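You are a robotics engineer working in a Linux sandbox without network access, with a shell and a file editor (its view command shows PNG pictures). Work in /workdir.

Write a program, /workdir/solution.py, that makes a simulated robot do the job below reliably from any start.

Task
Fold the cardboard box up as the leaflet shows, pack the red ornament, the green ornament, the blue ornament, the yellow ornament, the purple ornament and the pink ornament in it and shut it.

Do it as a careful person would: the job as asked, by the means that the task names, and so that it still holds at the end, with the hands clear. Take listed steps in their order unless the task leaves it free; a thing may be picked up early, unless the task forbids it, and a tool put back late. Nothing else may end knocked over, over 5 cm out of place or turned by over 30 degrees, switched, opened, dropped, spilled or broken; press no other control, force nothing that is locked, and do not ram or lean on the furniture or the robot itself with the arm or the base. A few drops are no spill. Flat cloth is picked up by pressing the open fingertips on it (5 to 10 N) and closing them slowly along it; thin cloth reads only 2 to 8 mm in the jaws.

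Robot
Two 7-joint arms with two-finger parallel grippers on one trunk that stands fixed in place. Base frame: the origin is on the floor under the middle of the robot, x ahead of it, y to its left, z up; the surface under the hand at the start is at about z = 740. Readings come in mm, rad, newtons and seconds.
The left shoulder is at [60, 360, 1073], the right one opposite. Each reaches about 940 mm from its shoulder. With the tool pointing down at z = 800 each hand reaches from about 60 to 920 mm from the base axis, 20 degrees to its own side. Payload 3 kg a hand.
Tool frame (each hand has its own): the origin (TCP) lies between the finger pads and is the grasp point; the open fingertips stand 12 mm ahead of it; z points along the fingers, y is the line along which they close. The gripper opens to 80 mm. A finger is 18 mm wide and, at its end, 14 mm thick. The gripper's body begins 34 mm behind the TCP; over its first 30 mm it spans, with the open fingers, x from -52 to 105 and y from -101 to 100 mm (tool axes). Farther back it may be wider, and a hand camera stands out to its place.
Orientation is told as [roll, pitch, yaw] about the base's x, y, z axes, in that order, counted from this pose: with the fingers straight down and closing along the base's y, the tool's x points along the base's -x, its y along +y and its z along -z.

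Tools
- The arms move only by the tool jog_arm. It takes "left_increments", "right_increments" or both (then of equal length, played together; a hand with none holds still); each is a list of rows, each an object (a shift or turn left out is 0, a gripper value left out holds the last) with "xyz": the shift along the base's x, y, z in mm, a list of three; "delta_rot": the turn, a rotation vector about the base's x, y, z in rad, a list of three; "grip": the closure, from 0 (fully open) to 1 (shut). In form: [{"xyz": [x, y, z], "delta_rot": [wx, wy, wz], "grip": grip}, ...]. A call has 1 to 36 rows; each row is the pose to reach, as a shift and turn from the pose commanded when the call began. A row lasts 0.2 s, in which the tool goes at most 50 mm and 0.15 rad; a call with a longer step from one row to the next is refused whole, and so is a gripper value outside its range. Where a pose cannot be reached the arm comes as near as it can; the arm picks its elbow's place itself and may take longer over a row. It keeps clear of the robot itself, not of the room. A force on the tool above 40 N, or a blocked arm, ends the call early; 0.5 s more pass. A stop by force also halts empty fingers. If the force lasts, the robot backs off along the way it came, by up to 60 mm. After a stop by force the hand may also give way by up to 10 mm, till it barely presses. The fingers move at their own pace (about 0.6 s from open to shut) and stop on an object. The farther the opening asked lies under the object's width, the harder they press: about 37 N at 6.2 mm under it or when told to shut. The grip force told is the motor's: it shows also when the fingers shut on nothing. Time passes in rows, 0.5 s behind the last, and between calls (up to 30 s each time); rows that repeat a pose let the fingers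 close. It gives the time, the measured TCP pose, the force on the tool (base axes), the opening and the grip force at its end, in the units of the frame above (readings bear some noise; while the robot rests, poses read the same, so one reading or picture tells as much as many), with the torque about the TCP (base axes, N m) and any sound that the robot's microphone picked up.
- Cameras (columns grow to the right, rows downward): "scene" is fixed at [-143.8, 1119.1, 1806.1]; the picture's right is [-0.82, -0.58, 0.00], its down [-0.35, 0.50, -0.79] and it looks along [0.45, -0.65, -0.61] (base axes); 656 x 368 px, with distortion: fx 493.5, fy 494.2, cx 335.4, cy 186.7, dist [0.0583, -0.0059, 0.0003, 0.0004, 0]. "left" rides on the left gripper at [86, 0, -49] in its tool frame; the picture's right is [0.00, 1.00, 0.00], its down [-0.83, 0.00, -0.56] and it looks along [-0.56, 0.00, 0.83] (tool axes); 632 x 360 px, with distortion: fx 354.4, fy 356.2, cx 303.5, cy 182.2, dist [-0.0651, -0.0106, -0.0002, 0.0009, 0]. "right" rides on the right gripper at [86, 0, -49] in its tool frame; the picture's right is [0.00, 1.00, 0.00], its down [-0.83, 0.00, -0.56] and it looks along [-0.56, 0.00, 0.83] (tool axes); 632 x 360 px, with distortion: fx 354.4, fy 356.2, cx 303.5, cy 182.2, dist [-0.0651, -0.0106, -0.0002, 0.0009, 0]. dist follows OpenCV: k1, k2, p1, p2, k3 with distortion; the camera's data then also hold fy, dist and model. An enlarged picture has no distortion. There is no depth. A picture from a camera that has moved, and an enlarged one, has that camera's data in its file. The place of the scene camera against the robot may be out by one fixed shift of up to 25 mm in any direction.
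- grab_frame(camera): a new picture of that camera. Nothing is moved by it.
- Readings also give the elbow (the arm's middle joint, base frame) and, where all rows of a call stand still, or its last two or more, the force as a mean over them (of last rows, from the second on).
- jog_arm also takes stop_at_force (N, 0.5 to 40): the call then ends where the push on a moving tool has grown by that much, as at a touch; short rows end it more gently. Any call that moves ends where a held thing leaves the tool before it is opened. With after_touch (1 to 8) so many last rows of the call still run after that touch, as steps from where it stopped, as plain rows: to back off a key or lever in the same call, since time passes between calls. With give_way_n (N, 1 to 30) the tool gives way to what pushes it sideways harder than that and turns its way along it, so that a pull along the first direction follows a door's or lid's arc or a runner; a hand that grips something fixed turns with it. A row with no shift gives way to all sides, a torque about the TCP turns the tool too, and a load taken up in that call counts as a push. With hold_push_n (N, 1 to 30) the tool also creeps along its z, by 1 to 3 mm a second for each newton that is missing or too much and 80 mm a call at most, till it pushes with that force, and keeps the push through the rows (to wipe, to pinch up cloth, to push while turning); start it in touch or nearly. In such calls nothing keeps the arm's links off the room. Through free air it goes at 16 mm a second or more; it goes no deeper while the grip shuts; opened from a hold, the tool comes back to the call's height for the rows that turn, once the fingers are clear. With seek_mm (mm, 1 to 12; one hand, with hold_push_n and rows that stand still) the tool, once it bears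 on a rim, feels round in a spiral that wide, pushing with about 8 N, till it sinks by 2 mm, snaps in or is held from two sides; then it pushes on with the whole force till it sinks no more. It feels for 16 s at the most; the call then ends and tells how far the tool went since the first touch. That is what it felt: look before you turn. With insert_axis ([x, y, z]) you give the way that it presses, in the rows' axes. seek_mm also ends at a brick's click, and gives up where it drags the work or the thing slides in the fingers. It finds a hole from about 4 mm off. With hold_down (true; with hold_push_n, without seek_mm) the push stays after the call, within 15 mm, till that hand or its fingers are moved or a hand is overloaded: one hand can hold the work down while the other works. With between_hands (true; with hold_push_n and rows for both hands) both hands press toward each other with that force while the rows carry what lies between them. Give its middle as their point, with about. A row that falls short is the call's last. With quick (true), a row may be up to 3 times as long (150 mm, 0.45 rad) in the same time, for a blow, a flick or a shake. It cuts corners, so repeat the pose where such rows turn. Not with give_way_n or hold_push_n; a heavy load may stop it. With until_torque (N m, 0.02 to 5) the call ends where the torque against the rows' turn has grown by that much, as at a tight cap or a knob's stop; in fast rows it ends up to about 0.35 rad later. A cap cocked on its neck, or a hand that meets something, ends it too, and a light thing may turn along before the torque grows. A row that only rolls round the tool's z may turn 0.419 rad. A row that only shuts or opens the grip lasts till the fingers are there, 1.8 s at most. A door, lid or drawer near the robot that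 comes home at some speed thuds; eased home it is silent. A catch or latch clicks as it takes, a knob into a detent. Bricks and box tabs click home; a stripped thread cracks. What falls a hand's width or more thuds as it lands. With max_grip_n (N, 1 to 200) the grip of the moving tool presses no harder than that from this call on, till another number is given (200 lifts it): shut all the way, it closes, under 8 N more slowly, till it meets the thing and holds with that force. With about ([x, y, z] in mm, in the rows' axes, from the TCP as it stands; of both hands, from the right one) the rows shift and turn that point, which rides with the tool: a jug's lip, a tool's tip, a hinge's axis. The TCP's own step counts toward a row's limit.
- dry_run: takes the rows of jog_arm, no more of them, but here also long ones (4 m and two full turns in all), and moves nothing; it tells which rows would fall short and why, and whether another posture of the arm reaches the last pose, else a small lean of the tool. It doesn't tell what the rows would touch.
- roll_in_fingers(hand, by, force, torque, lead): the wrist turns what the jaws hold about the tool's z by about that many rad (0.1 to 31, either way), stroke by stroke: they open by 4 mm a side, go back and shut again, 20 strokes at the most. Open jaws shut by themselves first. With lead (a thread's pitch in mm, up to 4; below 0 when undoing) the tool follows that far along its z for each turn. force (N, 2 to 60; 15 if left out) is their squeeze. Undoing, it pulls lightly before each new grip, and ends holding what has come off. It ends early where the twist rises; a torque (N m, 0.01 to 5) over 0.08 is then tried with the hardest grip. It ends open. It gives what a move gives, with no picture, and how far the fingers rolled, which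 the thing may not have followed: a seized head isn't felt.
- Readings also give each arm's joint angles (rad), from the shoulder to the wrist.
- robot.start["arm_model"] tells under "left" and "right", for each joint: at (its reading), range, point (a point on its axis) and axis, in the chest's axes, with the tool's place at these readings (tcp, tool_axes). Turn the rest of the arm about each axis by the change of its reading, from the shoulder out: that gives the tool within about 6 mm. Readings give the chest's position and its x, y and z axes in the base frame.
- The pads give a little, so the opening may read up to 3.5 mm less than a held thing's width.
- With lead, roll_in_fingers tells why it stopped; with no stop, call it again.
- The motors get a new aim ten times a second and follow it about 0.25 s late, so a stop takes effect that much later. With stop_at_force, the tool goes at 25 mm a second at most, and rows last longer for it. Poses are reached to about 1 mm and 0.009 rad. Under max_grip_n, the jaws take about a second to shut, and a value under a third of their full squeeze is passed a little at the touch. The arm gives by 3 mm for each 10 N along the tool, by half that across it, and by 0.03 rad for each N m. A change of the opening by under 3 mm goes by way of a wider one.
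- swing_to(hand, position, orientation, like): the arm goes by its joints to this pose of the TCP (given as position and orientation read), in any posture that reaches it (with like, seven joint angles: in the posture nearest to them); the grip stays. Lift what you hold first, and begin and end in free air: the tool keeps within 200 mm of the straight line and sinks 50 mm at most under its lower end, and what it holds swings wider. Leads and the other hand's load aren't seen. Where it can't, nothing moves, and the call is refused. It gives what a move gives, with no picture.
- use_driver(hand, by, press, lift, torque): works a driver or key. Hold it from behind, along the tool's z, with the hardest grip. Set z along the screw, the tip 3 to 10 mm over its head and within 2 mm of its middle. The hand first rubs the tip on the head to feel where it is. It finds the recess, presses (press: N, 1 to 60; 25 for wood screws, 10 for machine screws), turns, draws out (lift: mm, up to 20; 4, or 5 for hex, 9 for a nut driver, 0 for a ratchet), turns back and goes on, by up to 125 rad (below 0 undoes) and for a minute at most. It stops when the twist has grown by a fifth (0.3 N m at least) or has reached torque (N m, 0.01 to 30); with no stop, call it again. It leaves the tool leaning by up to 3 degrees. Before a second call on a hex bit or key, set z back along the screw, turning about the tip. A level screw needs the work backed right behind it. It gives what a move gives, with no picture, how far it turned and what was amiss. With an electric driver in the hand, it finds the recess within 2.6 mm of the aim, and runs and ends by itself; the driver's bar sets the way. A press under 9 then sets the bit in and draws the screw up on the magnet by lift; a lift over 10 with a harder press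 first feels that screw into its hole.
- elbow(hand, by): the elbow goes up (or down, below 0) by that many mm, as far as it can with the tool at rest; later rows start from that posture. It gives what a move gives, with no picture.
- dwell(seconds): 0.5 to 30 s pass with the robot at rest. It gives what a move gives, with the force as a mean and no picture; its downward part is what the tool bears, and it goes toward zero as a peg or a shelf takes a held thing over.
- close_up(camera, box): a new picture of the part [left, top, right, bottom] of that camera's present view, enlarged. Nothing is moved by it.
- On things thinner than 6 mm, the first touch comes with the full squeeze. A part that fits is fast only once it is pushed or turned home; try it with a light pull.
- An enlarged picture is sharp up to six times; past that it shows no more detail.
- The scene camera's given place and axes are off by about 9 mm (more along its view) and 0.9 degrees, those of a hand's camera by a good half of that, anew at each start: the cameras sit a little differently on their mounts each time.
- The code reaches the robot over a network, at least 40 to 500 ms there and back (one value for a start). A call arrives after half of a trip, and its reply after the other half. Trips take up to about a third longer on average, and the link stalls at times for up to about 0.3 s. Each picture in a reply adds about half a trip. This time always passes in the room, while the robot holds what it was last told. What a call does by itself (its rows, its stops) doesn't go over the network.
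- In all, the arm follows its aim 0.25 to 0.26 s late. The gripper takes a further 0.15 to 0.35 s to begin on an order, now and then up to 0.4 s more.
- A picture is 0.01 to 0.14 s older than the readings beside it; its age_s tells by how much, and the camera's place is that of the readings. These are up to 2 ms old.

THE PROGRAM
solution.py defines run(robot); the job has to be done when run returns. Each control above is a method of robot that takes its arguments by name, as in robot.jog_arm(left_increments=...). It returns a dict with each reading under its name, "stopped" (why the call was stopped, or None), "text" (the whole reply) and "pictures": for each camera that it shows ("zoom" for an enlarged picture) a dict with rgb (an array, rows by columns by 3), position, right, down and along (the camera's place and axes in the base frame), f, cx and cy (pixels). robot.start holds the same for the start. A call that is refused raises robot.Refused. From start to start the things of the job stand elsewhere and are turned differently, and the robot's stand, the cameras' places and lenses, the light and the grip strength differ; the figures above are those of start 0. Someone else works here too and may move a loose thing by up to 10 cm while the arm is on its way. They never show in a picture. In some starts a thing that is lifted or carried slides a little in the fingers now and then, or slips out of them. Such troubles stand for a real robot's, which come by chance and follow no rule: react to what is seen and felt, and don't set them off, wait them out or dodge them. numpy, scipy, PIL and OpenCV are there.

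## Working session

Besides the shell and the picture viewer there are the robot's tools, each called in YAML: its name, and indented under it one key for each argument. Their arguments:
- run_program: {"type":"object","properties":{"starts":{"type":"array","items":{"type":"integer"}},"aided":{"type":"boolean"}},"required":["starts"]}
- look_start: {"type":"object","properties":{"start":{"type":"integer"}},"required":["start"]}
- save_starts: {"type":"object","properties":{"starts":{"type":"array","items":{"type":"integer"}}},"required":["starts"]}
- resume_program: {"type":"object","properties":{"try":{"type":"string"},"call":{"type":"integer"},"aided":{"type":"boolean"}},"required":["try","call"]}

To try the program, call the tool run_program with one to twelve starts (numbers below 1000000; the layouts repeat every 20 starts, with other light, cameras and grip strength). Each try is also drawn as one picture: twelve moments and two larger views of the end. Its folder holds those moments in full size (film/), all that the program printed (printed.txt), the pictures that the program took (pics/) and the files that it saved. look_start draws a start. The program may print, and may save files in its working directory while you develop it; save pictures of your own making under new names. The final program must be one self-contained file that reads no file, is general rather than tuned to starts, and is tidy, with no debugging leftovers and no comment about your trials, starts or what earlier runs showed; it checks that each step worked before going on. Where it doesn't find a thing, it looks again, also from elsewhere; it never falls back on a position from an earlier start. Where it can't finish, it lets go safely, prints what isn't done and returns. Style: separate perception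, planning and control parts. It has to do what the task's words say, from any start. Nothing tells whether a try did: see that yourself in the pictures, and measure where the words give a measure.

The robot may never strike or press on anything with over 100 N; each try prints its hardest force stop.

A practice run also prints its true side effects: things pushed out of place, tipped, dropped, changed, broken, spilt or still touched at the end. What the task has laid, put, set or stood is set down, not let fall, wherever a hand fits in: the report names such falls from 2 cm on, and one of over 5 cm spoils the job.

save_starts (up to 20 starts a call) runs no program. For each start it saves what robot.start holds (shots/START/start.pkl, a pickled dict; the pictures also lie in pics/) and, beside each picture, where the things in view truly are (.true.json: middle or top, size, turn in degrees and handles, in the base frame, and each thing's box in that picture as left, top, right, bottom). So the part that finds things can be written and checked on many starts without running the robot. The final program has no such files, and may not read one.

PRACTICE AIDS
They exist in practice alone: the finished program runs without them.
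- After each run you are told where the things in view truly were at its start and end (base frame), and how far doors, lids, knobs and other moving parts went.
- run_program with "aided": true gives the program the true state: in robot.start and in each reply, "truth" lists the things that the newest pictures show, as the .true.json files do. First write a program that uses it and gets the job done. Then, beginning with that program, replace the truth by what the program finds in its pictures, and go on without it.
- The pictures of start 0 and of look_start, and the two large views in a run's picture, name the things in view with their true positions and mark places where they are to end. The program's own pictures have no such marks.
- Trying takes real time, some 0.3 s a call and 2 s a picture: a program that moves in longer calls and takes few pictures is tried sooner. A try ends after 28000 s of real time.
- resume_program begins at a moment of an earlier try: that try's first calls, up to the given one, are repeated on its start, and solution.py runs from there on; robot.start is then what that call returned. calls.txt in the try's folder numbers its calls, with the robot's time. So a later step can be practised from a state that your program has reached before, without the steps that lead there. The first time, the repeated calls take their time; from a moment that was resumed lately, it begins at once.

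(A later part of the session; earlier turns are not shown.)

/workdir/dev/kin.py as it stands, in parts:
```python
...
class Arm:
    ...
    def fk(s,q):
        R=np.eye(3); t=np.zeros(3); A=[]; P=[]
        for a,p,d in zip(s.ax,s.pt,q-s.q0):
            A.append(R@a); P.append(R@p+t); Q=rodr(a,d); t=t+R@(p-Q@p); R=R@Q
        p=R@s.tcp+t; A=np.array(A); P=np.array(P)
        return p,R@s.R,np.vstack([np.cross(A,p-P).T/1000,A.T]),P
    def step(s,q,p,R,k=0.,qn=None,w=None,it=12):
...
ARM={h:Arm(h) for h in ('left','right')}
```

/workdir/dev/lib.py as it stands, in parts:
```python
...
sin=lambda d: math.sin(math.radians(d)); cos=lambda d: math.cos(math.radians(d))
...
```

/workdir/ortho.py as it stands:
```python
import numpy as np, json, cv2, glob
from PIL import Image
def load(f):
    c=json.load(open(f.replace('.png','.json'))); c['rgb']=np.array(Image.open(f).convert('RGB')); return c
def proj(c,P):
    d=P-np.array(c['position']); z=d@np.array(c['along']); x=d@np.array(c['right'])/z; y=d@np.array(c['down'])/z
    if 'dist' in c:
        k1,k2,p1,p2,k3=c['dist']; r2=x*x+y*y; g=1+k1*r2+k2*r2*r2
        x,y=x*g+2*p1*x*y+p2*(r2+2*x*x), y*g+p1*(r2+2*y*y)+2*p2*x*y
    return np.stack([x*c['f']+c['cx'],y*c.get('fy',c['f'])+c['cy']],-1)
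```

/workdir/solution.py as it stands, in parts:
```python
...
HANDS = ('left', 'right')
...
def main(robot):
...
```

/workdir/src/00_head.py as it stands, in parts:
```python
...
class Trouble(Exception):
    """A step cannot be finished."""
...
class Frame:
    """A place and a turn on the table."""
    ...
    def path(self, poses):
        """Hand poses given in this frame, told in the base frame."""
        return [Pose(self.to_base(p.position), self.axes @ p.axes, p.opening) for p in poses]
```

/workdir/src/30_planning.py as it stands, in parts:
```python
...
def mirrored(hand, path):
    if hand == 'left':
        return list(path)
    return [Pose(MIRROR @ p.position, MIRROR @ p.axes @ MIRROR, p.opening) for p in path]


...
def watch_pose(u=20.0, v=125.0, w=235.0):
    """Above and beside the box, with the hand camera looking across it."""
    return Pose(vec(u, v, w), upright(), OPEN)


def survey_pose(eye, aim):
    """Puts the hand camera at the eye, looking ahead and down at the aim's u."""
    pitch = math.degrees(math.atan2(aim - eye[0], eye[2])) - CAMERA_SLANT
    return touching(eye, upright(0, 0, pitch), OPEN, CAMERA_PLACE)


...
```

View /workdir/m.png

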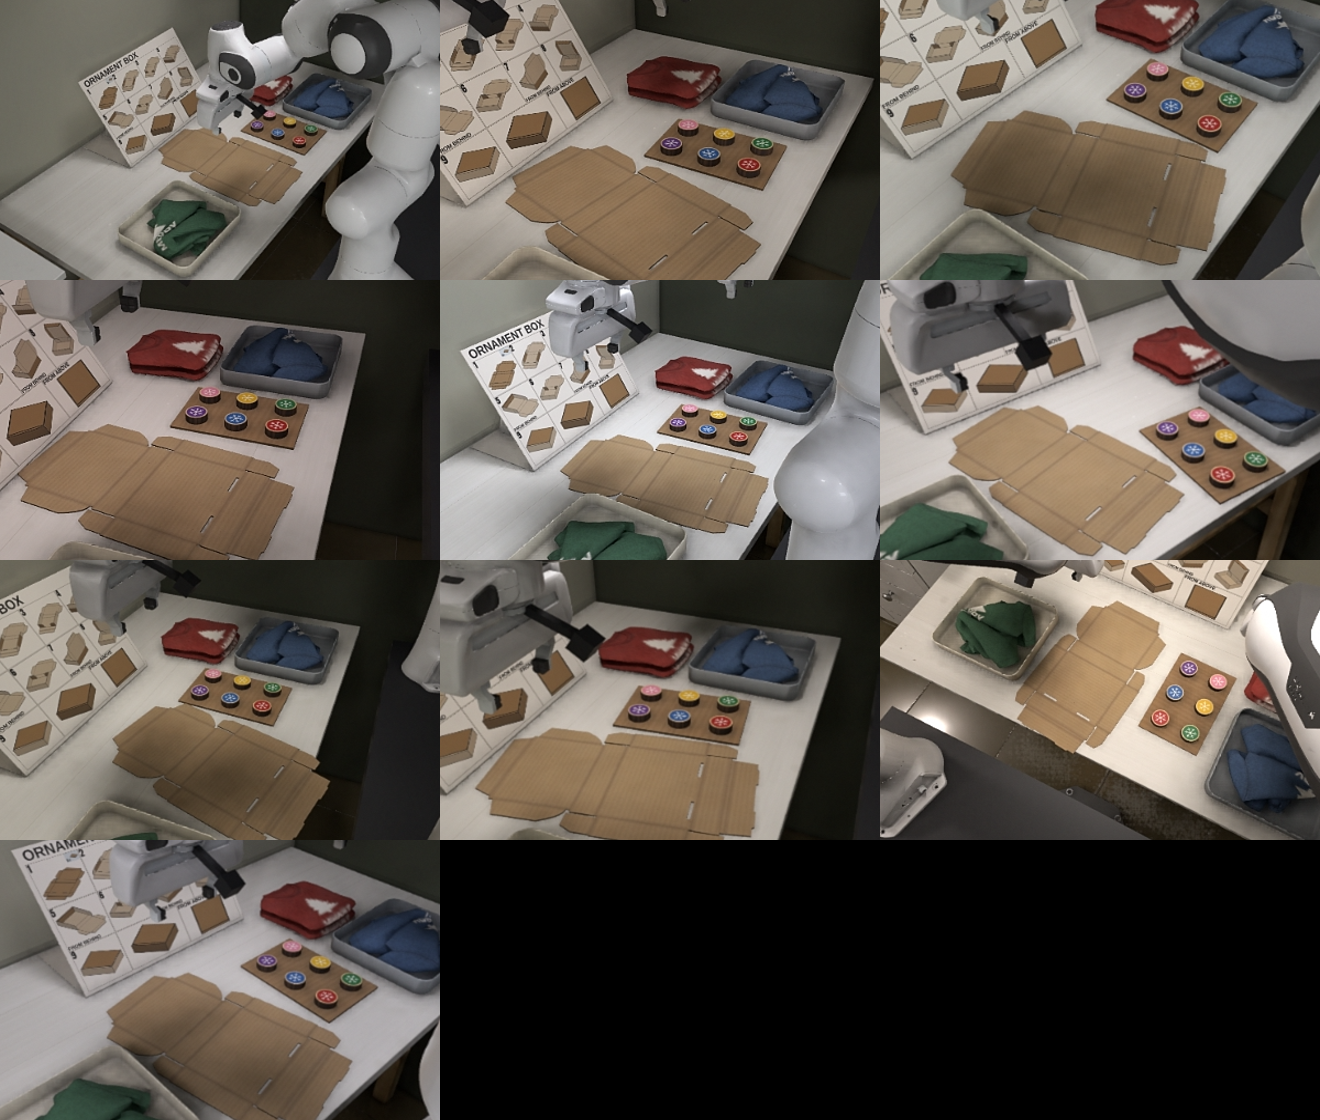

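View /workdir/m2.png

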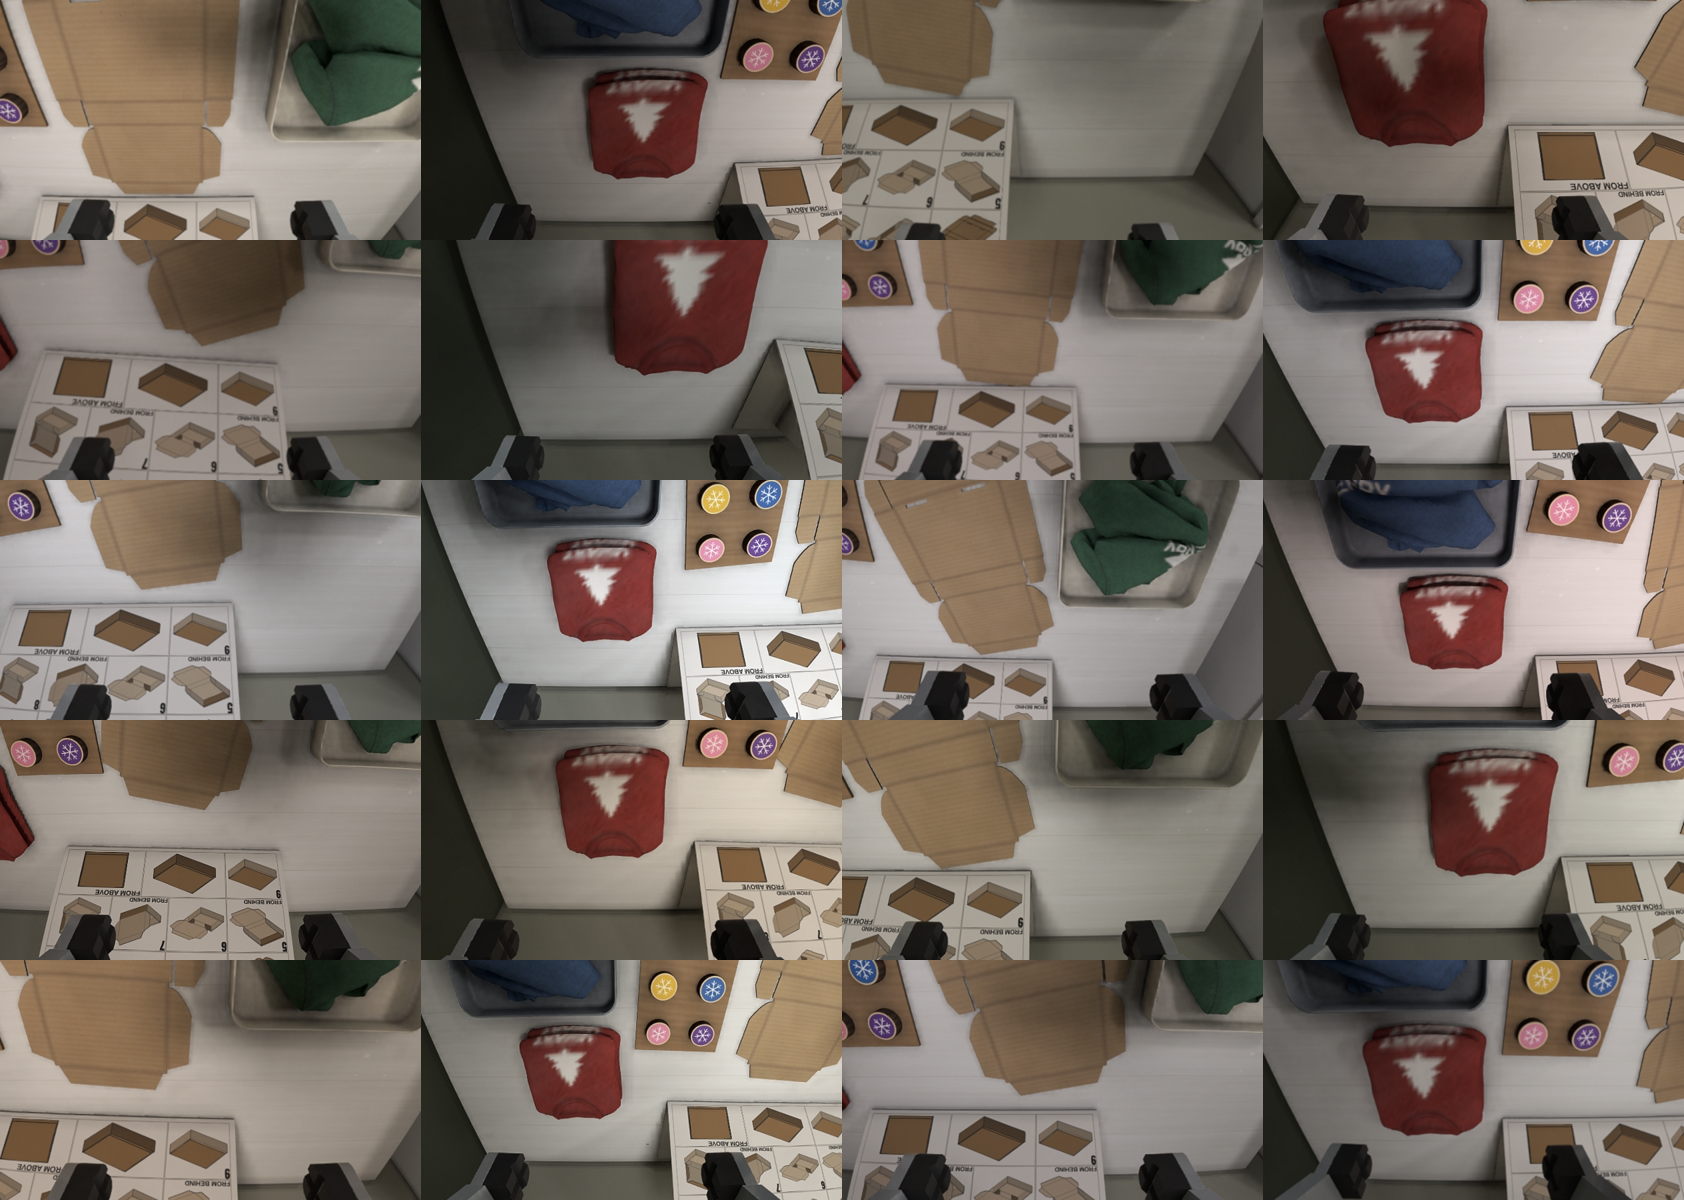

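```bash
cd /workdir && df -h . | tail -1; python3 -c "
import json,glob
for k in range(10):
    T={}
    for f in glob.glob(f'shots/{k}/pics/*.true.json'):
        for t in json.load(open(f))['things']: T[t['name']]=t
    if k==0:
        for n,t in T.items():
            if 'ornament' not in n: print({a:b for a,b in t.items() if a!='box'})
    print(k,[(n,t.get('centre'),t.get('yaw')) for n,t in T.items() if 'box ' not in n and 'ornament' not in n])
"; cat runs/060_start0/printed.txt | head -40
```

```text
/dev/vda        252G  1.7G   80G   3% /
{'name': 'cardboard box', 'centre': [513.0, 139.0, 741.0], 'size': [173.0, 138.0, 3.0], 'yaw': -89.0, 'tilt': 0, 'foot_top_z': [740.0, 743.0]}
{'name': 'cardboard box inside', 'top': [515.0, 139.0, 743.0], 'size': [146.0, 101.0], 'yaw': -89.0}
{'name': 'cardboard box left side', 'centre': [512.0, 245.0, 741.0], 'moves': 'turns', 'axis': [1.0, 0.01, 0.0], 'pivot': [512.0, 226.0, 741.0], 'now': 0.0, 'shut_open': [90.0, 0.0]}
{'name': 'cardboard box left front ear', 'centre': [422.0, 244.0, 741.0], 'handles': [[404.0, 236.0, 741.0]], 'moves': 'turns', 'axis': [-0.01, 1.0, 0.0], 'pivot': [447.0, 245.0, 741.0], 'now': 0.0, 'shut_open': [90.0, 0.0]}
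{'name': 'cardboard box left back ear', 'centre': [600.0, 246.0, 741.0], 'handles': [[617.0, 238.0, 741.0]], 'moves': 'turns', 'axis': [0.01, -1.0, 0.0], 'pivot': [578.0, 246.0, 741.0], 'now': 0.0, 'shut_open': [90.0, 0.0]}
{'name': 'blue t-shirt', 'centre': [477.0, -310.0, 766.0], 'corners': [[492.0, -415.0, 758.0], [565.0, -350.0, 754.0], [467.0, -205.0, 758.0], [371.0, -287.0, 756.0]], 'top_z': 804.0}
{'name': 'cardboard box front wall', 'centre': [424.0, 138.0, 741.0], 'moves': 'turns', 'axis': [-0.01, 1.0, 0.0], 'pivot': [444.0, 138.0, 741.0], 'now': -0.0, 'shut_open': [90.0, 0.0]}
{'name': 'cardboard box back wall', 'centre': [602.0, 140.0, 741.0], 'moves': 'turns', 'axis': [0.01, -1.0, 0.0], 'pivot': [582.0, 140.0, 741.0], 'now': -0.0, 'shut_open': [90.0, 0.0]}
{'name': 'cardboard box wall top', 'centre': [402.0, 138.0, 741.0], 'moves': 'turns', 'axis': [-0.01, 1.0, 0.0], 'pivot': [405.0, 138.0, 741.0], 'now': -0.0, 'shut_open': [90.0, 0.0]}
{'name': 'folded red t-shirt', 'centre': [713.0, -272.0, 770.0], 'size': [180.0, 199.0, 20.0], 'yaw': -89.0, 'tilt': 0, 'foot_top_z': [760.0, 781.0]}
0 [('cardboard box', [513.0, 139.0, 741.0], -89.0), ('blue t-shirt', [477.0, -310.0, 766.0], None), ('folded red t-shirt', [713.0, -272.0, 770.0], -89.0)]
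1 [('cardboard box', [458.0, 119.0, 741.0], -102.0), ('folded red t-shirt', [657.0, -318.0, 750.0], -91.0), ('blue t-shirt', [427.0, -360.0, 766.0], None), ('drying board', [454.0, -121.0, 743.0], -87.0), ('grey tray', [418.0, -360.0, 760.0], 90.0)]
2 [('cardboard box', [386.0, 134.0, 741.0], -72.0), ('folded red t-shirt', [607.0, -268.0, 750.0], -91.0), ('blue t-shirt', [377.0, -310.0, 766.0], None)]
3 [('cardboard box', [524.0, 150.0, 741.0], -96.0), ('blue t-shirt', [477.0, -310.0, 766.0], None), ('grey tray', [468.0, -310.0, 760.0], 90.0), ('drying board', [499.0, -86.0, 743.0], -90.0), ('folded red t-shirt', [707.0, -268.0, 750.0], -91.0)]
4 [('cardboard box', [391.0, 154.0, 741.0], -82.0), ('blue t-shirt', [377.0, -310.0, 766.0], None), ('folded red t-shirt', [613.0, -272.0, 770.0], -89.0), ('grey tray', [368.0, -310.0, 760.0], 90.0)]
5 [('cardboard box', [609.0, 150.0, 741.0], -77.0), ('blue t-shirt', [577.0, -310.0, 766.0], None), ('grey tray', [568.0, -310.0, 760.0], 90.0), ('folded red t-shirt', [807.0, -268.0, 750.0], -91.0), ('green t-shirt', [601.0, 434.0, 766.0], None)]
6 [('cardboard box', [388.0, 148.0, 741.0], -103.0), ('folded red t-shirt', [657.0, -268.0, 750.0], -91.0), ('blue t-shirt', [427.0, -310.0, 766.0], None)]
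7 [('cardboard box', [459.0, 135.0, 741.0], -80.0), ('folded red t-shirt', [657.0, -268.0, 750.0], -91.0), ('blue t-shirt', [427.0, -310.0, 766.0], None), ('green t-shirt', [451.0, 434.0, 766.0], None)]
8 [('cardboard box', [412.0, 119.0, 741.0], -95.0), ('green t-shirt', [451.0, 384.0, 766.0], None), ('cream tray', [460.0, 385.0, 760.0], -90.0)]
9 [('cardboard box', [432.0, 150.0, 741.0], -78.0), ('blue t-shirt', [427.0, -310.0, 766.0], None), ('folded red t-shirt', [657.0, -268.0, 750.0], -91.0), ('grey tray', [418.0, -310.0, 760.0], 90.0)]
[505.0, 125.0, 741.0]
4 [-83.3   0.6  50.4] [ 1. -0.  1.] -89.0 thick 13.9 0.2
10 [-83.9  -0.1  44.8] [ 1. -0.  1.] -89.0 thick 14.5 0.2
16 [-84.1   0.1  38.4] [ 1. -0.  1.] -89.0 thick 14.7 0.2
22 [-83.2  -0.   32.3] [4.  0.9 1. ] -89.0 thick 16.8 0.2
28 [-83.7   1.   26.6] [7.  0.9 1. ] -90.0 thick 20.3 0.2
34 [-83.3   0.1  19.9] [11.   0.8  1. ] -89.0 thick 23.9 0.2
clock: 350.8
left_position: [514.7, 387.8, 1000.0]
left_orientation: [-0.003, 0.0, -1.571]
left_wrist_force: [0.0, 0.3, -0.2]
left_wrist_torque: [-0.02, -0.02, -0.05]
left_opening: 0.0
left_grasp_force: 28.4
left_joint angles: [-0.414, -0.188, 0.351, 2.468, 0.086, 0.857, -1.695]
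left_elbow: [84.9, 341.4, 1398.3]
right_position: [520.1, -19.8, 950.3]
right_orientation: [0.002, -0.002, 1.569]
right_wrist_force: [0.0, 0.1, -0.5]
right_wrist_torque: [-0.01, 0.01, 0.03]
right_opening: 0.2
right_grasp_force: 8.0
right_joint angles: [-0.117, 0.309, 0.78, 2.105, -0.288, 0.834, -0.735]
right_elbow: [219.0, -316.5, 1356.5]
chest position: [-0.2, -0.2, 1073.0]
chest axes: [[1.0, -0.0001, 0.0001], [0.0001, 1.0, 0.0], [-0.0001, 0.0, 1.0]] 1.900000000000034
[0.106, -0.038, 0.129, 2.463, 0.007, 0.717, -1.337] 1.6999999999999886
clock: 355.3
left_position: [520.0, 250.1, 950.2]
left_orientation: [0.0, 0.0, -1.567]
left_wrist_force: [-0.2, -0.9, 1.1]
left_wrist_torque: [0.01, 0.0, -0.01]
left_opening: 0.0
left_grasp_force: 28. [-1.271, -0.485, 1.503, 2.424, 0.656, 0.869, -1.805] 2.8000000000000114
```

```bash
cd /workdir && cat > /tmp/o.py <<'E'
import sys; sys.path.insert(0,'/workdir')
from ortho import *
T=json.load(open('runs/003_start2/truth.json')); t=T['cardboard box']; print(t)
a=np.radians(t['yaw']+90); R=np.array([[np.cos(a),-np.sin(a),0],[np.sin(a),np.cos(a),0],[0,0,1]])
s=3.4
uu,vv=np.meshgrid(np.arange(-170,285,1/s),np.arange(140,-140,-1/s))
P=np.stack([uu,vv,uu*0+2.8],-1)@R.T+[t['centre'][0],t['centre'][1],740]
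out=np.zeros(uu.shape+(3,),np.uint8)
for f in ['runs/003_start2/pics/014_left.png']+sorted(glob.glob('runs/003_start2/pics/*zoom.png'))[9:17]:
    c=load(f); q=proj(c,P).astype(np.float32); h,w=c['rgb'].shape[:2]
    m=(q[...,0]>1)&(q[...,0]<w-2)&(q[...,1]>1)&(q[...,1]<h-2)
    out[m]=cv2.remap(c['rgb'],q[...,0],q[...,1],cv2.INTER_CUBIC)[m]
    print(f,c['rgb'].shape)
out=np.clip(out*1.5,0,255).astype(np.uint8)
Image.fromarray(out).save('m.png')
E
python3 /tmp/o.py
```

```text
{'name': 'cardboard box', 'centre': [386.0, 134.0, 741.0], 'size': [173.0, 138.0, 3.0], 'yaw': -72.0, 'tilt': 0, 'foot_top_z': [740.0, 743.0]}
runs/003_start2/pics/014_left.png (360, 632, 3)
runs/003_start2/pics/015_zoom.png (357, 632, 3)
runs/003_start2/pics/016_zoom.png (357, 632, 3)
runs/003_start2/pics/017_zoom.png (357, 632, 3)
runs/003_start2/pics/018_zoom.png (357, 632, 3)
runs/003_start2/pics/019_zoom.png (357, 632, 3)
runs/003_start2/pics/021_zoom.png (357, 632, 3)
runs/003_start2/pics/022_zoom.png (357, 632, 3)
runs/003_start2/pics/023_zoom.png (357, 632, 3)
```

View /workdir/m.png

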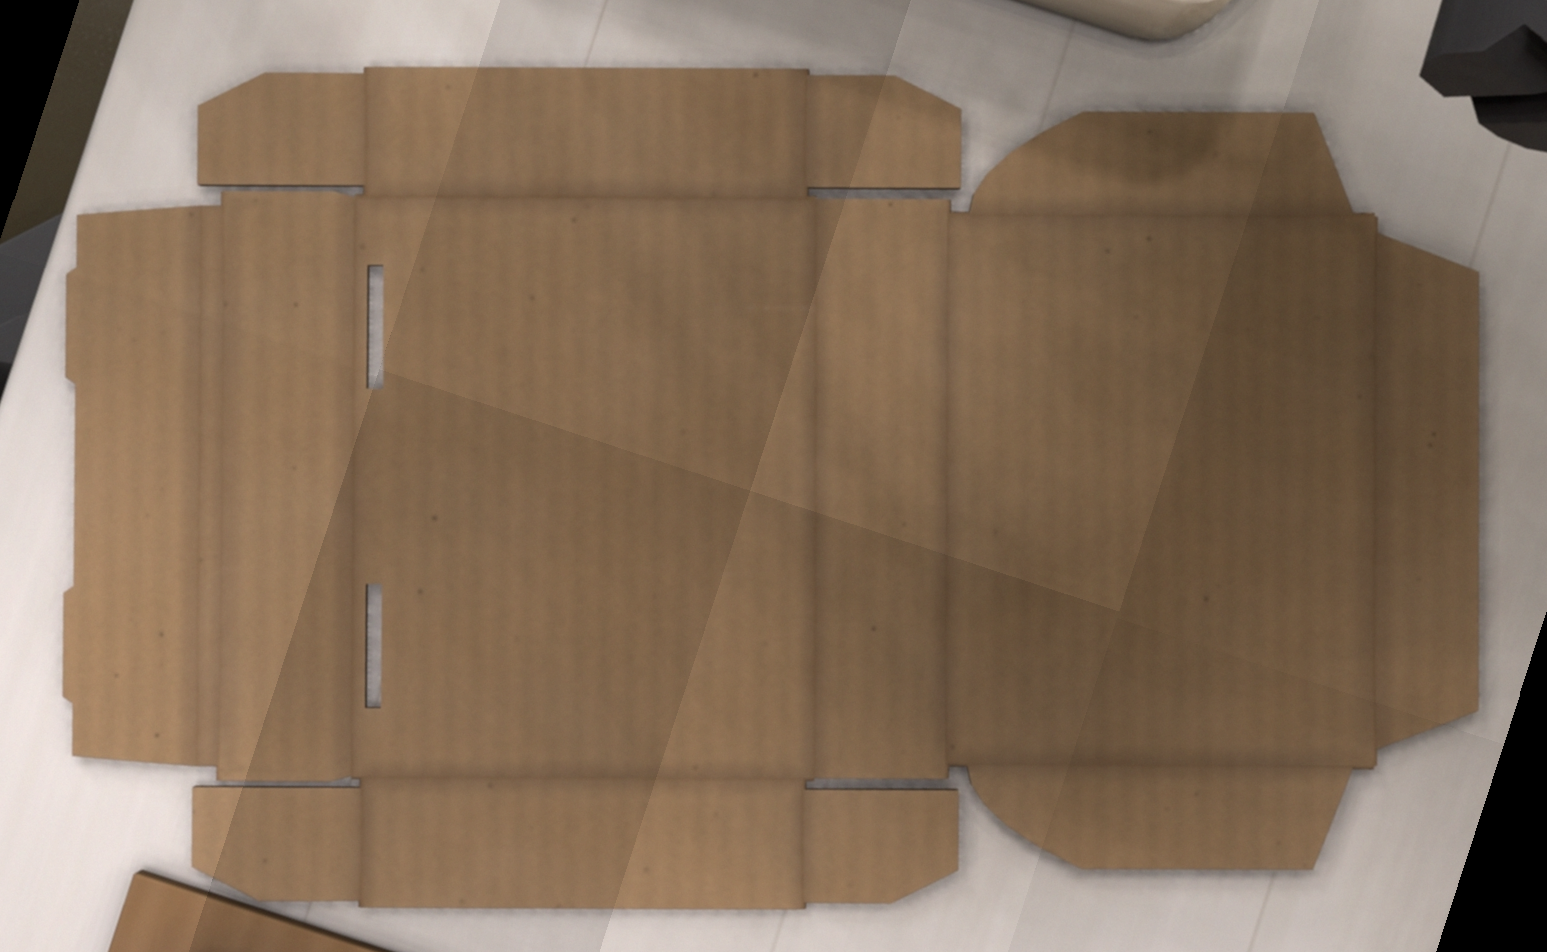

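```bash
cd /workdir && cat > src/40_arms.py <<'E'


# ======================================================================================
# Control: the arms
# ======================================================================================

ROW_LENGTH, ROW_TURN, ROWS_A_CALL = 45.0, 0.14, 36


def rotation_between(start, end):
    return Rotation.from_matrix(end.axes @ start.axes.T).as_rotvec()


def blend(start, end, share):
    axes = Rotation.from_rotvec(share * rotation_between(start, end)).as_matrix() @ start.axes
    return Pose(start.position + share * (end.position - start.position), axes, end.opening)


class Arms:
    """Plays paths of hand poses, given in the base frame, and keeps the latest readings."""

    def __init__(self, robot):
        self.robot, self.reading = robot, robot.start
        self.aim = {hand: self.pose(hand) for hand in HANDS}
        self.heard = ''

    def pose(self, hand):
        axes = Rotation.from_euler('xyz', self.reading[hand + '_orientation']).as_matrix() @ TOOL_DOWN
        return Pose(vec(*self.reading[hand + '_position']), axes, self.reading[hand + '_opening'])

    def force(self, hand):
        return vec(*self.reading[hand + '_wrist_force'])

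    def picture(self, camera):
        return self.robot.grab_frame(camera=camera)['pictures'][camera]

    def move(self, paths, step=ROW_LENGTH, rest=0, **options):
        """Moves the hands together through equally long paths.  True if a touch ended the move."""
        rows = self._rows(paths, step)
        rows += rows[-1:] * rest
        while rows:
            call = rows[:ROWS_A_CALL]
            increments = {hand + '_increments': [self._increment(hand, row[hand]) for row in call] for hand in paths}
            self._note(self.robot.jog_arm(**increments, **options), paths)
            stopped, text = self.reading['stopped'], self.reading['text']
            if not stopped and 'out of reach' not in text:
                self.aim.update(call[-1])
                rows = rows[len(call):]
                continue
            for hand in paths:
                self.aim[hand] = self.pose(hand)._replace(opening=call[0][hand].opening)
            if 'held thing' in text:
                rows = self._rows({hand: [row[hand] for row in rows[self._last_row() - 1:]] for hand in paths}, step)
            elif 'as much as was asked' in text:
                return True
            else:
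                raise Trouble('the arm was stopped: %s' % (stopped or 'a place is out of reach'))
        return False

    def swing(self, hand, pose, posture):
        """Goes to the pose by the joints, into the posture nearest to the given one."""
        orientation = Rotation.from_matrix(pose.axes @ TOOL_DOWN.T).as_euler('xyz')
        self._note(self.robot.swing_to(hand=hand, position=pose.position.tolist(),
                                       orientation=orientation.tolist(), like=list(posture)), [hand])
        if self.reading['stopped']:
            self.aim[hand] = self.pose(hand)
            raise Trouble('the arm was stopped: %s' % self.reading['stopped'])
        self.aim[hand] = pose._replace(opening=self.aim[hand].opening)

    def _rows(self, paths, step):
        rows, last = [], {hand: self.aim[hand] for hand in paths}
        for poses in zip(*paths.values()):
            goal = dict(zip(paths, poses))
            count = math.ceil(max(max(np.linalg.norm(goal[hand].position - last[hand].position) / step,
                                      np.linalg.norm(rotation_between(last[hand], goal[hand])) / ROW_TURN, 1)
                                  for hand in paths))
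            rows += [{hand: blend(last[hand], goal[hand], (k + 1) / count) for hand in paths} for k in range(count)]
            last = goal
        return rows

    def _increment(self, hand, pose):
        return {'xyz': (pose.position - self.aim[hand].position).tolist(),
                'delta_rot': rotation_between(self.aim[hand], pose).tolist(),
                'grip': float(np.clip(1 - pose.opening / OPEN, 0, 1))}

    def _last_row(self):
        return int(self.reading['text'].split('stopped in row ')[1].split()[0])

    def _note(self, reading, moved):
        for hand in set(HANDS) - set(moved):
            self.aim[hand] = self.pose(hand)._replace(opening=self.aim[hand].opening)
        self.reading = reading
        self.heard += ' '.join(line for line in reading['text'].split('\n') if line.startswith('heard'))
E
cat > dev/h.py <<'E'


# ---------------- dev harness ----------------
import pickle, time
np.set_printoptions(precision=1, suppress=True, linewidth=200)
class Spy:
    """wraps the robot, logs every call"""
    def __init__(s, robot):
        s.r = robot; s.Refused = robot.Refused; s.start = robot.start; s.log = []; s.truth = {}; s.n = 0; s.tag = ''
        s.keep('start', {}, robot.start)
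    def keep(s, name, kw, r):
        for t in r.get('truth') or []: s.truth[t['name']] = dict(t, n=s.n)
        d = {k: v for k, v in r.items() if k not in ('pictures', 'arm_model')}
        d['pictures'] = {c: dict(p, rgb=cv2.imencode('.png', p['rgb'])[1]) for c, p in (r.get('pictures') or {}).items()}
        s.log.append((s.n, s.tag, name, kw, d))
        if name != 'start':
            txt = [l for l in r['text'].split('\n') if l and not l.startswith(('left_', 'right_', 'chest', 'clock', 'left joints', 'right joints', 'stops so far'))]
            txt = ' | '.join(txt)
            if txt and name not in ('grab_frame', 'close_up') and 'as much as was asked' not in txt: print('  #', s.n, txt[:260])
    def __getattr__(s, name):
        def call(**kw):
            s.n += 1
            try: r = getattr(s.r, name)(**kw)
            except s.Refused as e:
                print('  # REFUSED', s.n, name, e); s.n -= 1; raise
            s.keep(name, kw, r); return r
        return call
    def save(s): pickle.dump(s.log, open('log.pkl', 'wb'))
    def box(s):
        t = s.truth['cardboard box']; return Frame(t['centre'][0], t['centre'][1], t['yaw'] + 90)
    def angles(s):
        return ' '.join(''.join(w[0] for w in k.split()[2:]) + (':' if t['n'] >= s.n - 1 else '?') + '%.0f' % t['now'] for k, t in sorted(s.truth.items()) if 'now' in t and abs(t['now']) > 0.6)
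def run(robot):
    spy = Spy(robot)
    try: main(spy)
    except Trouble as e: print('TROUBLE', e)
    finally: spy.save()
E
cat > mk2 <<'E'
#!/bin/bash
# ./mk2            -> final solution.py ; ./mk2 dev/x.py -> dev build
cd /workdir
if [ $# = 0 ]; then cat src/[0-9]*.py > solution.py; else cat src/[0-9]*.py dev/h.py "$@" > solution.py; fi
python3 -m py_compile solution.py
E
chmod +x mk2
cat > /tmp/k.py <<'E'
import glob
for f in sorted(glob.glob('/workdir/src/[0-9]*.py')): exec(open(f).read())
exec(open('/workdir/dev/kin.py').read())
np.set_printoptions(precision=2,suppress=True,linewidth=200)
print(ARM['left'].lo,ARM['left'].hi)
def go(h,q,P):
    p,R,_,_=ARM[h].fk(q); a=Pose(p,R,0)
    for s in np.linspace(0,1,25)[1:]:
        b=blend(a,P,s); q,e=ARM[h].step(q,b.position,b.axes)
    print(h,P.position,q,'%.4f'%e,'margin %.2f'%np.minimum(q-ARM[h].lo,ARM[h].hi-q).min()); return q
for x in (381,480,581):
  for h in HANDS:
    q=ARM[h].q0.copy()
    if h=='left': q=go(h,q,Frame(215,140,0).path([survey_pose((0,0,460),310)])[0])
    B=Frame(x,150,0)
    for eye,aim in (((-110,165,400),50),):
        q=go(h,q,B.path(mirrored(h,[survey_pose(eye,aim)]))[0])
    q=go(h,q,B.path(mirrored(h,[watch_pose()]))[0])
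E
python3 /tmp/k.py
```

```text
[-2.86 -1.73 -2.86  0.1  -2.86 -0.58 -3.65] [2.86 1.73 2.86 3.04 2.86 3.12 2.08]
left [ 300.81  140.   1150.66] [ 0.41 -0.77  0.25  2.53  0.18  1.37  0.56] 0.0000 margin 0.50
left [ 344.47  315.   1073.68] [ 0.24 -0.7  -0.09  2.67 -0.02  1.38  0.18] 0.0000 margin 0.37
left [401. 275. 975.] [ 0.6  -0.5  -0.38  2.81 -0.25  0.81 -1.14] 0.0000 margin 0.23
right [ 344.47  -15.   1073.68] [ 0.41 -0.23  0.38  2.28  0.25  1.25  0.68] 0.0000 margin 0.76
right [401.  25. 975.] [ 0.47  0.03  0.37  2.3  -0.01  0.81 -0.71] 0.0000 margin 0.73
left [ 300.81  140.   1150.66] [ 0.41 -0.77  0.25  2.53  0.18  1.37  0.56] 0.0000 margin 0.50
left [ 443.47  315.   1073.68] [ 0.21 -0.36 -0.1   2.41 -0.01  1.31  0.13] 0.0000 margin 0.63
left [500. 275. 975.] [ 0.43 -0.16 -0.24  2.52 -0.05  0.78 -1.34] 0.0000 margin 0.52
right [ 443.47  -15.   1073.68] [0.37 0.   0.32 2.03 0.14 1.28 0.63] 0.0000 margin 1.00
right [500.  25. 975.] [ 0.34  0.23  0.4   2.05 -0.12  0.88 -0.77] 0.0000 margin 0.99
left [ 300.81  140.   1150.66] [ 0.41 -0.77  0.25  2.53  0.18  1.37  0.56] 0.0000 margin 0.50
left [ 544.47  315.   1073.68] [ 0.18 -0.06 -0.1   2.09  0.01  1.32  0.08] 0.0000 margin 0.94
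left [601. 275. 975.] [ 0.2   0.12 -0.04  2.19  0.01  0.84 -1.42] 0.0000 margin 0.85
right [ 544.47  -15.   1073.68] [0.35 0.26 0.26 1.71 0.06 1.37 0.59] 0.0000 margin 1.33
right [601.  25. 975.] [ 0.26  0.48  0.41  1.71 -0.22  1.01 -0.82] 0.0000 margin 1.25
```

```bash
cd /workdir && cat runs/*/printed.txt | grep -a '  # ' | sed 's/^ *# [0-9]* //' | sed 's/[-0-9.]\+/N/g' | sort | uniq -c | sort -rn | head -30 | cut -c1-260
cat > dev/d1.py <<'E'
def main(robot):
    A=Arms(robot); robot.tag='overview'; A.picture('scene')
    A.move({'left':Frame(215,140,0).path([survey_pose((0,0,460),310)])},rest=1); A.picture('left'); B=robot.box(); B=Frame(B.origin[0],B.origin[1],0)
    for tag,P in (('survey',survey_pose((-110,165,400),50)),('watch',watch_pose()),('watch2',watch_pose(60,90,290))):
        robot.tag=tag
        A.move({h:B.path(mirrored(h,[P])) for h in HANDS},rest=1)
        for h in HANDS: A.picture(h); print(tag,h,A.pose(h).position-A.aim[h].position,np.degrees(rotation_between(A.aim[h],A.pose(h))))
    print(robot.truth['cardboard box'])
E
./mk2 dev/d1.py
```

```text
     27 stopped in row N (left hand): the force on the tool passed its limit at N N (the readings are from after the stop); the commanded pose is now the measured one
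     26 stopped in row N (left hand): touch
     24 stopped in row N (right hand): touch
     19 stops so far: N, the hardest at N N
      6 right hand out of reach, approached as far as the arm can: row N (row N: the arm would meet the other arm; short by N mm and N rad)
      6 left hand out of reach, approached as far as the arm can: row N (row N: the arm would meet the other arm; short by N mm and N rad)
      5 stopped in row N (right hand): the force on the tool passed its limit at N N (the readings are from after the stop); the commanded pose is now the measured one
      2 stopped in row N (left hand): the held thing left the tool; the commanded pose is now the measured one
      2 right hand out of reach, approached as far as the arm can: row N (row N: the arm is stretched; short by N mm and N rad)
      2 heard: click, click
      1 stops so far: N, the hardest at N N | stopped in row N (right hand): the force on the tool passed its limit at N N (the readings are from after the stop); the commanded pose is now the measured one
      1 stops so far: N, the hardest at N N | stopped in row N (right hand): the force on the tool changed by as much as was asked; the commanded pose now lies on the row's line, as far along as the tool got
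      1 stops so far: N, the hardest at N N | stopped in row N (left hand): the force on the tool changed by as much as was asked; the commanded pose now lies on the row's line, as far along as the tool got
      1 stopped in row N (right hand): the held thing left the tool; the commanded pose is now the measured one
      1 left hand out of reach, approached as far as the arm can: row N (row N: joint N at its end (N is at the shoulder); short by N mm and N rad)
```

run_program:
  starts: [0,1,2,3,4,5,6,7,8,9]
  aided: true

```text
start 0: the program ran to its end; ended at 10 s after 12 calls; force stops 0; side effects: none; picture: runs/061_start0/film.png
truly, at the start (base frame, mm): cardboard box middle [513.0, 139.0, 741.0], turned -89.0 degrees; red ornament middle [434.0, -52.0, 754.0], turned -90.0 degrees; cardboard box inside top [515.0, 139.0, 743.0], turned -89.0 degrees; green ornament middle [434.0, -128.0, 754.0], turned -73.0 degrees; blue ornament middle [510.0, -52.0, 754.0], turned -56.0 degrees; yellow ornament middle [510.0, -128.0, 754.0], turned -39.0 degrees; purple ornament middle [586.0, -52.0, 754.0], turned -22.0 degrees; pink ornament middle [586.0, -128.0, 754.0], turned -5.0 degrees; cardboard box left side middle [512.0, 245.0, 741.0], turned to 0.0 degrees (shut 90.0, open 0.0); cardboard box left front ear middle [422.0, 244.0, 741.0], turned to 0.0 degrees (shut 90.0, open 0.0); cardboard box left back ear middle [600.0, 246.0, 741.0], turned to 0.0 degrees (shut 90.0, open 0.0); blue t-shirt middle [477.0, -310.0, 766.0]; cardboard box front wall middle [424.0, 138.0, 741.0], turned to -0.0 degrees (shut 90.0, open 0.0); cardboard box back wall middle [602.0, 140.0, 741.0], turned to -0.0 degrees (shut 90.0, open 0.0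); cardboard box wall top middle [402.0, 138.0, 741.0], turned to -0.0 degrees (shut 90.0, open 0.0); folded red t-shirt middle [713.0, -272.0, 770.0], turned -89.0 degrees
truly, at the end (base frame, mm): cardboard box middle [513.0, 139.0, 741.0], turned -89.0 degrees; red ornament middle [434.0, -52.0, 754.0], turned -90.0 degrees; cardboard box inside top [515.0, 139.0, 743.0], turned -89.0 degrees; green ornament middle [434.0, -128.0, 754.0], turned -73.0 degrees; blue ornament middle [510.0, -52.0, 754.0], turned -56.0 degrees; yellow ornament middle [510.0, -128.0, 754.0], turned -39.0 degrees; purple ornament middle [586.0, -52.0, 754.0], turned -22.0 degrees; pink ornament middle [586.0, -128.0, 754.0], turned -5.0 degrees; cardboard box right back ear middle [602.0, 34.0, 741.0], turned to 0.0 degrees (shut 90.0, open 0.0); cardboard box left back ear middle [600.0, 246.0, 741.0], turned to 0.0 degrees (shut 90.0, open 0.0); cardboard box right side middle [514.0, 33.0, 741.0], turned to 0.0 degrees (shut 90.0, open 0.0); cardboard box left side middle [512.0, 245.0, 741.0], turned to 0.0 degrees (shut 90.0, open 0.0); cardboard box back wall middle [602.0, 140.0, 741.0], turned to -0.0 degrees (shut 90.0, open 0.0); cardboard box right lid wing middle [689.0, 44.0, 741.0], turned to 0.0 degrees (shut 90.0, open 0.0); cardboard box left lid wing middle [687.0, 237.0, 741.0], turned to 0.0 degrees (shut 90.0, open 0.0); cardboard box lid middle [686.0, 141.0, 741.0], turned to 0.0 degrees (shut 90.0, open 0.0)
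truly, parts that move: cardboard box left side turns from 90 (shut) to 0 (open) degrees: 0 at the start, 0 to 0 on the way, 0 at the end; cardboard box left front ear turns from 90 (shut) to 0 (open) degrees: 0 at the start, 0 to 0 on the way, 0 at the end; cardboard box left back ear turns from 90 (shut) to 0 (open) degrees: 0 at the start, 0 to 0 on the way, 0 at the end; cardboard box front wall turns from 90 (shut) to 0 (open) degrees: -0 at the start, -0 to -0 on the way, -0 at the end; cardboard box back wall turns from 90 (shut) to 0 (open) degrees: -0 at the start, -0 to -0 on the way, -0 at the end; cardboard box wall top turns from 90 (shut) to 0 (open) degrees: -0 at the start, -0 to -0 on the way, -0 at the end; cardboard box inner wall turns from 90 (shut) to 0 (open) degrees: 0 at the start, 0 to 0 on the way, 0 at the end; cardboard box right side turns from 90 (shut) to 0 (open) degrees: 0 at the start, 0 to 0 on the way, 0 at the end
survey left [0.7 1.1 0.1] [ 0.  -0.1  0.2]
survey right [-0.5  1.6 -2. ] [ 0. -0.  0.]
watch left [ 0.1  0.1 -0.6] [-0.1  0.  -0.1]
watch right [ 0.6  1.  -0.1] [-0.2 -0.1  0.2]
watch2 left [-1.1  0.3  0.5] [-0.   0.  -0.1]
watch2 right [ 1.4 -0.3 -0.1] [-0.2 -0.1  0.1]
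{'name': 'cardboard box', 'centre': [513.0, 139.0, 741.0], 'size': [173.0, 138.0, 3.0], 'yaw': -89.0, 'tilt': 0, 'foot_top_z': [740.0, 743.0], 'n': 12}

start 1: the program ran to its end; ended at 11 s after 12 calls; force stops 0; side effects: none; picture: runs/061_start1/film.png
truly, at the start (base frame, mm): cardboard box middle [458.0, 119.0, 741.0], turned -102.0 degrees; red ornament middle [376.0, -87.0, 754.0], turned -87.0 degrees; cardboard box inside top [460.0, 119.0, 743.0], turned -102.0 degrees; green ornament middle [380.0, -163.0, 754.0], turned -70.0 degrees; blue ornament middle [452.0, -83.0, 754.0], turned -53.0 degrees; yellow ornament middle [456.0, -159.0, 754.0], turned -36.0 degrees; purple ornament middle [528.0, -79.0, 754.0], turned -19.0 degrees; pink ornament middle [532.0, -155.0, 754.0], turned -2.0 degrees; folded red t-shirt middle [663.0, -322.0, 770.0], turned -89.0 degrees; folded red t-shirt middle [657.0, -318.0, 750.0], turned -91.0 degrees; blue t-shirt middle [427.0, -360.0, 766.0]; drying board middle [454.0, -121.0, 743.0], turned -87.0 degrees; grey tray middle [418.0, -360.0, 760.0], turned 90.0 degrees; cardboard box left back ear middle [566.0, 205.0, 741.0], turned to 0.0 degrees (shut 90.0, open 0.0); cardboard box left lid wing middle [649.0, 177.0, 741.0], turned to 0.0 degrees (shut 90.0, open 0.0); cardboard box right lid wing middle [609.0, -11.0, 741.0], turned to 0.0 degrees (shut 90.0, open 0.0)
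truly, at the end (base frame, mm): cardboard box middle [458.0, 119.0, 741.0], turned -102.0 degrees; red ornament middle [376.0, -87.0, 754.0], turned -87.0 degrees; cardboard box inside top [460.0, 119.0, 743.0], turned -102.0 degrees; green ornament middle [380.0, -163.0, 754.0], turned -70.0 degrees; blue ornament middle [452.0, -83.0, 754.0], turned -53.0 degrees; yellow ornament middle [456.0, -159.0, 754.0], turned -36.0 degrees; purple ornament middle [528.0, -79.0, 754.0], turned -19.0 degrees; pink ornament middle [532.0, -155.0, 754.0], turned -2.0 degrees; cardboard box right back ear middle [522.0, -2.0, 741.0], turned to 0.0 degrees (shut 90.0, open 0.0); cardboard box left side middle [480.0, 223.0, 741.0], turned to 0.0 degrees (shut 90.0, open 0.0); cardboard box left back ear middle [566.0, 205.0, 741.0], turned to 0.0 degrees (shut 90.0, open 0.0); cardboard box back wall middle [545.0, 101.0, 741.0], turned to -0.0 degrees (shut 90.0, open 0.0); cardboard box right side middle [436.0, 15.0, 741.0], turned to 0.0 degrees (shut 90.0, open 0.0); cardboard box right lid wing middle [609.0, -11.0, 741.0], turned to 0.0 degrees (shut 90.0, open 0.0); cardboard box lid middle [626.0, 84.0, 741.0], turned to 0.0 degrees (shut 90.0, open 0.0); cardboard box left front ear middle [392.0, 241.0, 741.0], turned to 0.0 degrees (shut 90.0, open 0.0)
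truly, parts that move: cardboard box left back ear turns from 90 (shut) to 0 (open) degrees: 0 at the start, 0 to 0 on the way, 0 at the end; cardboard box left lid wing turns from 90 (shut) to 0 (open) degrees: 0 at the start, 0 to 0 on the way, 0 at the end; cardboard box right lid wing turns from 90 (shut) to 0 (open) degrees: 0 at the start, 0 to 0 on the way, 0 at the end; cardboard box right back ear turns from 90 (shut) to 0 (open) degrees: 0 at the start, 0 to 0 on the way, 0 at the end; cardboard box left front ear turns from 90 (shut) to 0 (open) degrees: 0 at the start, 0 to 0 on the way, 0 at the end; cardboard box right side turns from 90 (shut) to 0 (open) degrees: 0 at the start, 0 to 0 on the way, 0 at the end; cardboard box left side turns from 90 (shut) to 0 (open) degrees: 0 at the start, 0 to 0 on the way, 0 at the end; cardboard box right front ear turns from 90 (shut) to 0 (open) degrees: 0 at the start, 0 to 0 on the way, 0 at the end
survey left [-0.7  1.  -0.2] [-0.3 -0.  -0.1]
survey right [-0.2  0.   0.1] [-0.1 -0.1 -0.1]
watch left [-0.7  1.1  0.2] [-0.1  0.  -0.1]
watch right [ 0.2  0.4 -0.8] [0.2 0.2 0.2]
watch2 left [-0.1  0.9 -0.1] [-0.  0. -0.]
watch2 right [-0.4  0.5 -0.1] [0.1 0.2 0.1]
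{'name': 'cardboard box', 'centre': [458.0, 119.0, 741.0], 'size': [173.0, 138.0, 3.0], 'yaw': -102.0, 'tilt': 0, 'foot_top_z': [740.0, 743.0], 'n': 12}

start 2: the program ran to its end; ended at 14 s after 12 calls; force stops 0; side effects: none; picture: runs/061_start2/film.png
truly, at the start (base frame, mm): cardboard box middle [386.0, 134.0, 741.0], turned -72.0 degrees; red ornament middle [334.0, -52.0, 754.0], turned -90.0 degrees; cardboard box inside top [388.0, 135.0, 743.0], turned -72.0 degrees; green ornament middle [334.0, -128.0, 754.0], turned -73.0 degrees; blue ornament middle [410.0, -52.0, 754.0], turned -56.0 degrees; yellow ornament middle [410.0, -128.0, 754.0], turned -39.0 degrees; purple ornament middle [486.0, -52.0, 754.0], turned -22.0 degrees; pink ornament middle [486.0, -128.0, 754.0], turned -5.0 degrees; folded red t-shirt middle [613.0, -272.0, 770.0], turned -89.0 degrees; folded red t-shirt middle [607.0, -268.0, 750.0], turned -91.0 degrees; cardboard box lid middle [550.0, 187.0, 741.0], turned to 0.0 degrees (shut 90.0, open 0.0); cardboard box right lid wing middle [582.0, 96.0, 741.0], turned to 0.0 degrees (shut 90.0, open 0.0); cardboard box back wall middle [470.0, 162.0, 741.0], turned to -0.0 degrees (shut 90.0, open 0.0); blue t-shirt middle [377.0, -310.0, 766.0]; cardboard box right back ear middle [502.0, 61.0, 741.0], turned to 0.0 degrees (shut 90.0, open 0.0); cardboard box lid flap middle [625.0, 211.0, 741.0], turned to 0.0 degrees (shut 90.0, open 0.0)
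truly, at the end (base frame, mm): cardboard box middle [386.0, 134.0, 741.0], turned -72.0 degrees; red ornament middle [334.0, -52.0, 754.0], turned -90.0 degrees; cardboard box inside top [388.0, 135.0, 743.0], turned -72.0 degrees; green ornament middle [334.0, -128.0, 754.0], turned -73.0 degrees; blue ornament middle [410.0, -52.0, 754.0], turned -56.0 degrees; yellow ornament middle [410.0, -128.0, 754.0], turned -39.0 degrees; purple ornament middle [486.0, -52.0, 754.0], turned -22.0 degrees; pink ornament middle [486.0, -128.0, 754.0], turned -5.0 degrees; cardboard box right side middle [418.0, 33.0, 741.0], turned to 0.0 degrees (shut 90.0, open 0.0); cardboard box left back ear middle [437.0, 262.0, 741.0], turned to 0.0 degrees (shut 90.0, open 0.0); cardboard box right back ear middle [502.0, 61.0, 741.0], turned to 0.0 degrees (shut 90.0, open 0.0); cardboard box back wall middle [470.0, 162.0, 741.0], turned to -0.0 degrees (shut 90.0, open 0.0); cardboard box left side middle [354.0, 235.0, 741.0], turned to 0.0 degrees (shut 90.0, open 0.0); cardboard box left lid wing middle [523.0, 280.0, 741.0], turned to 0.0 degrees (shut 90.0, open 0.0); cardboard box lid middle [550.0, 187.0, 741.0], turned to 0.0 degrees (shut 90.0, open 0.0); cardboard box right front ear middle [333.0, 6.0, 741.0], turned to 0.0 degrees (shut 90.0, open 0.0)
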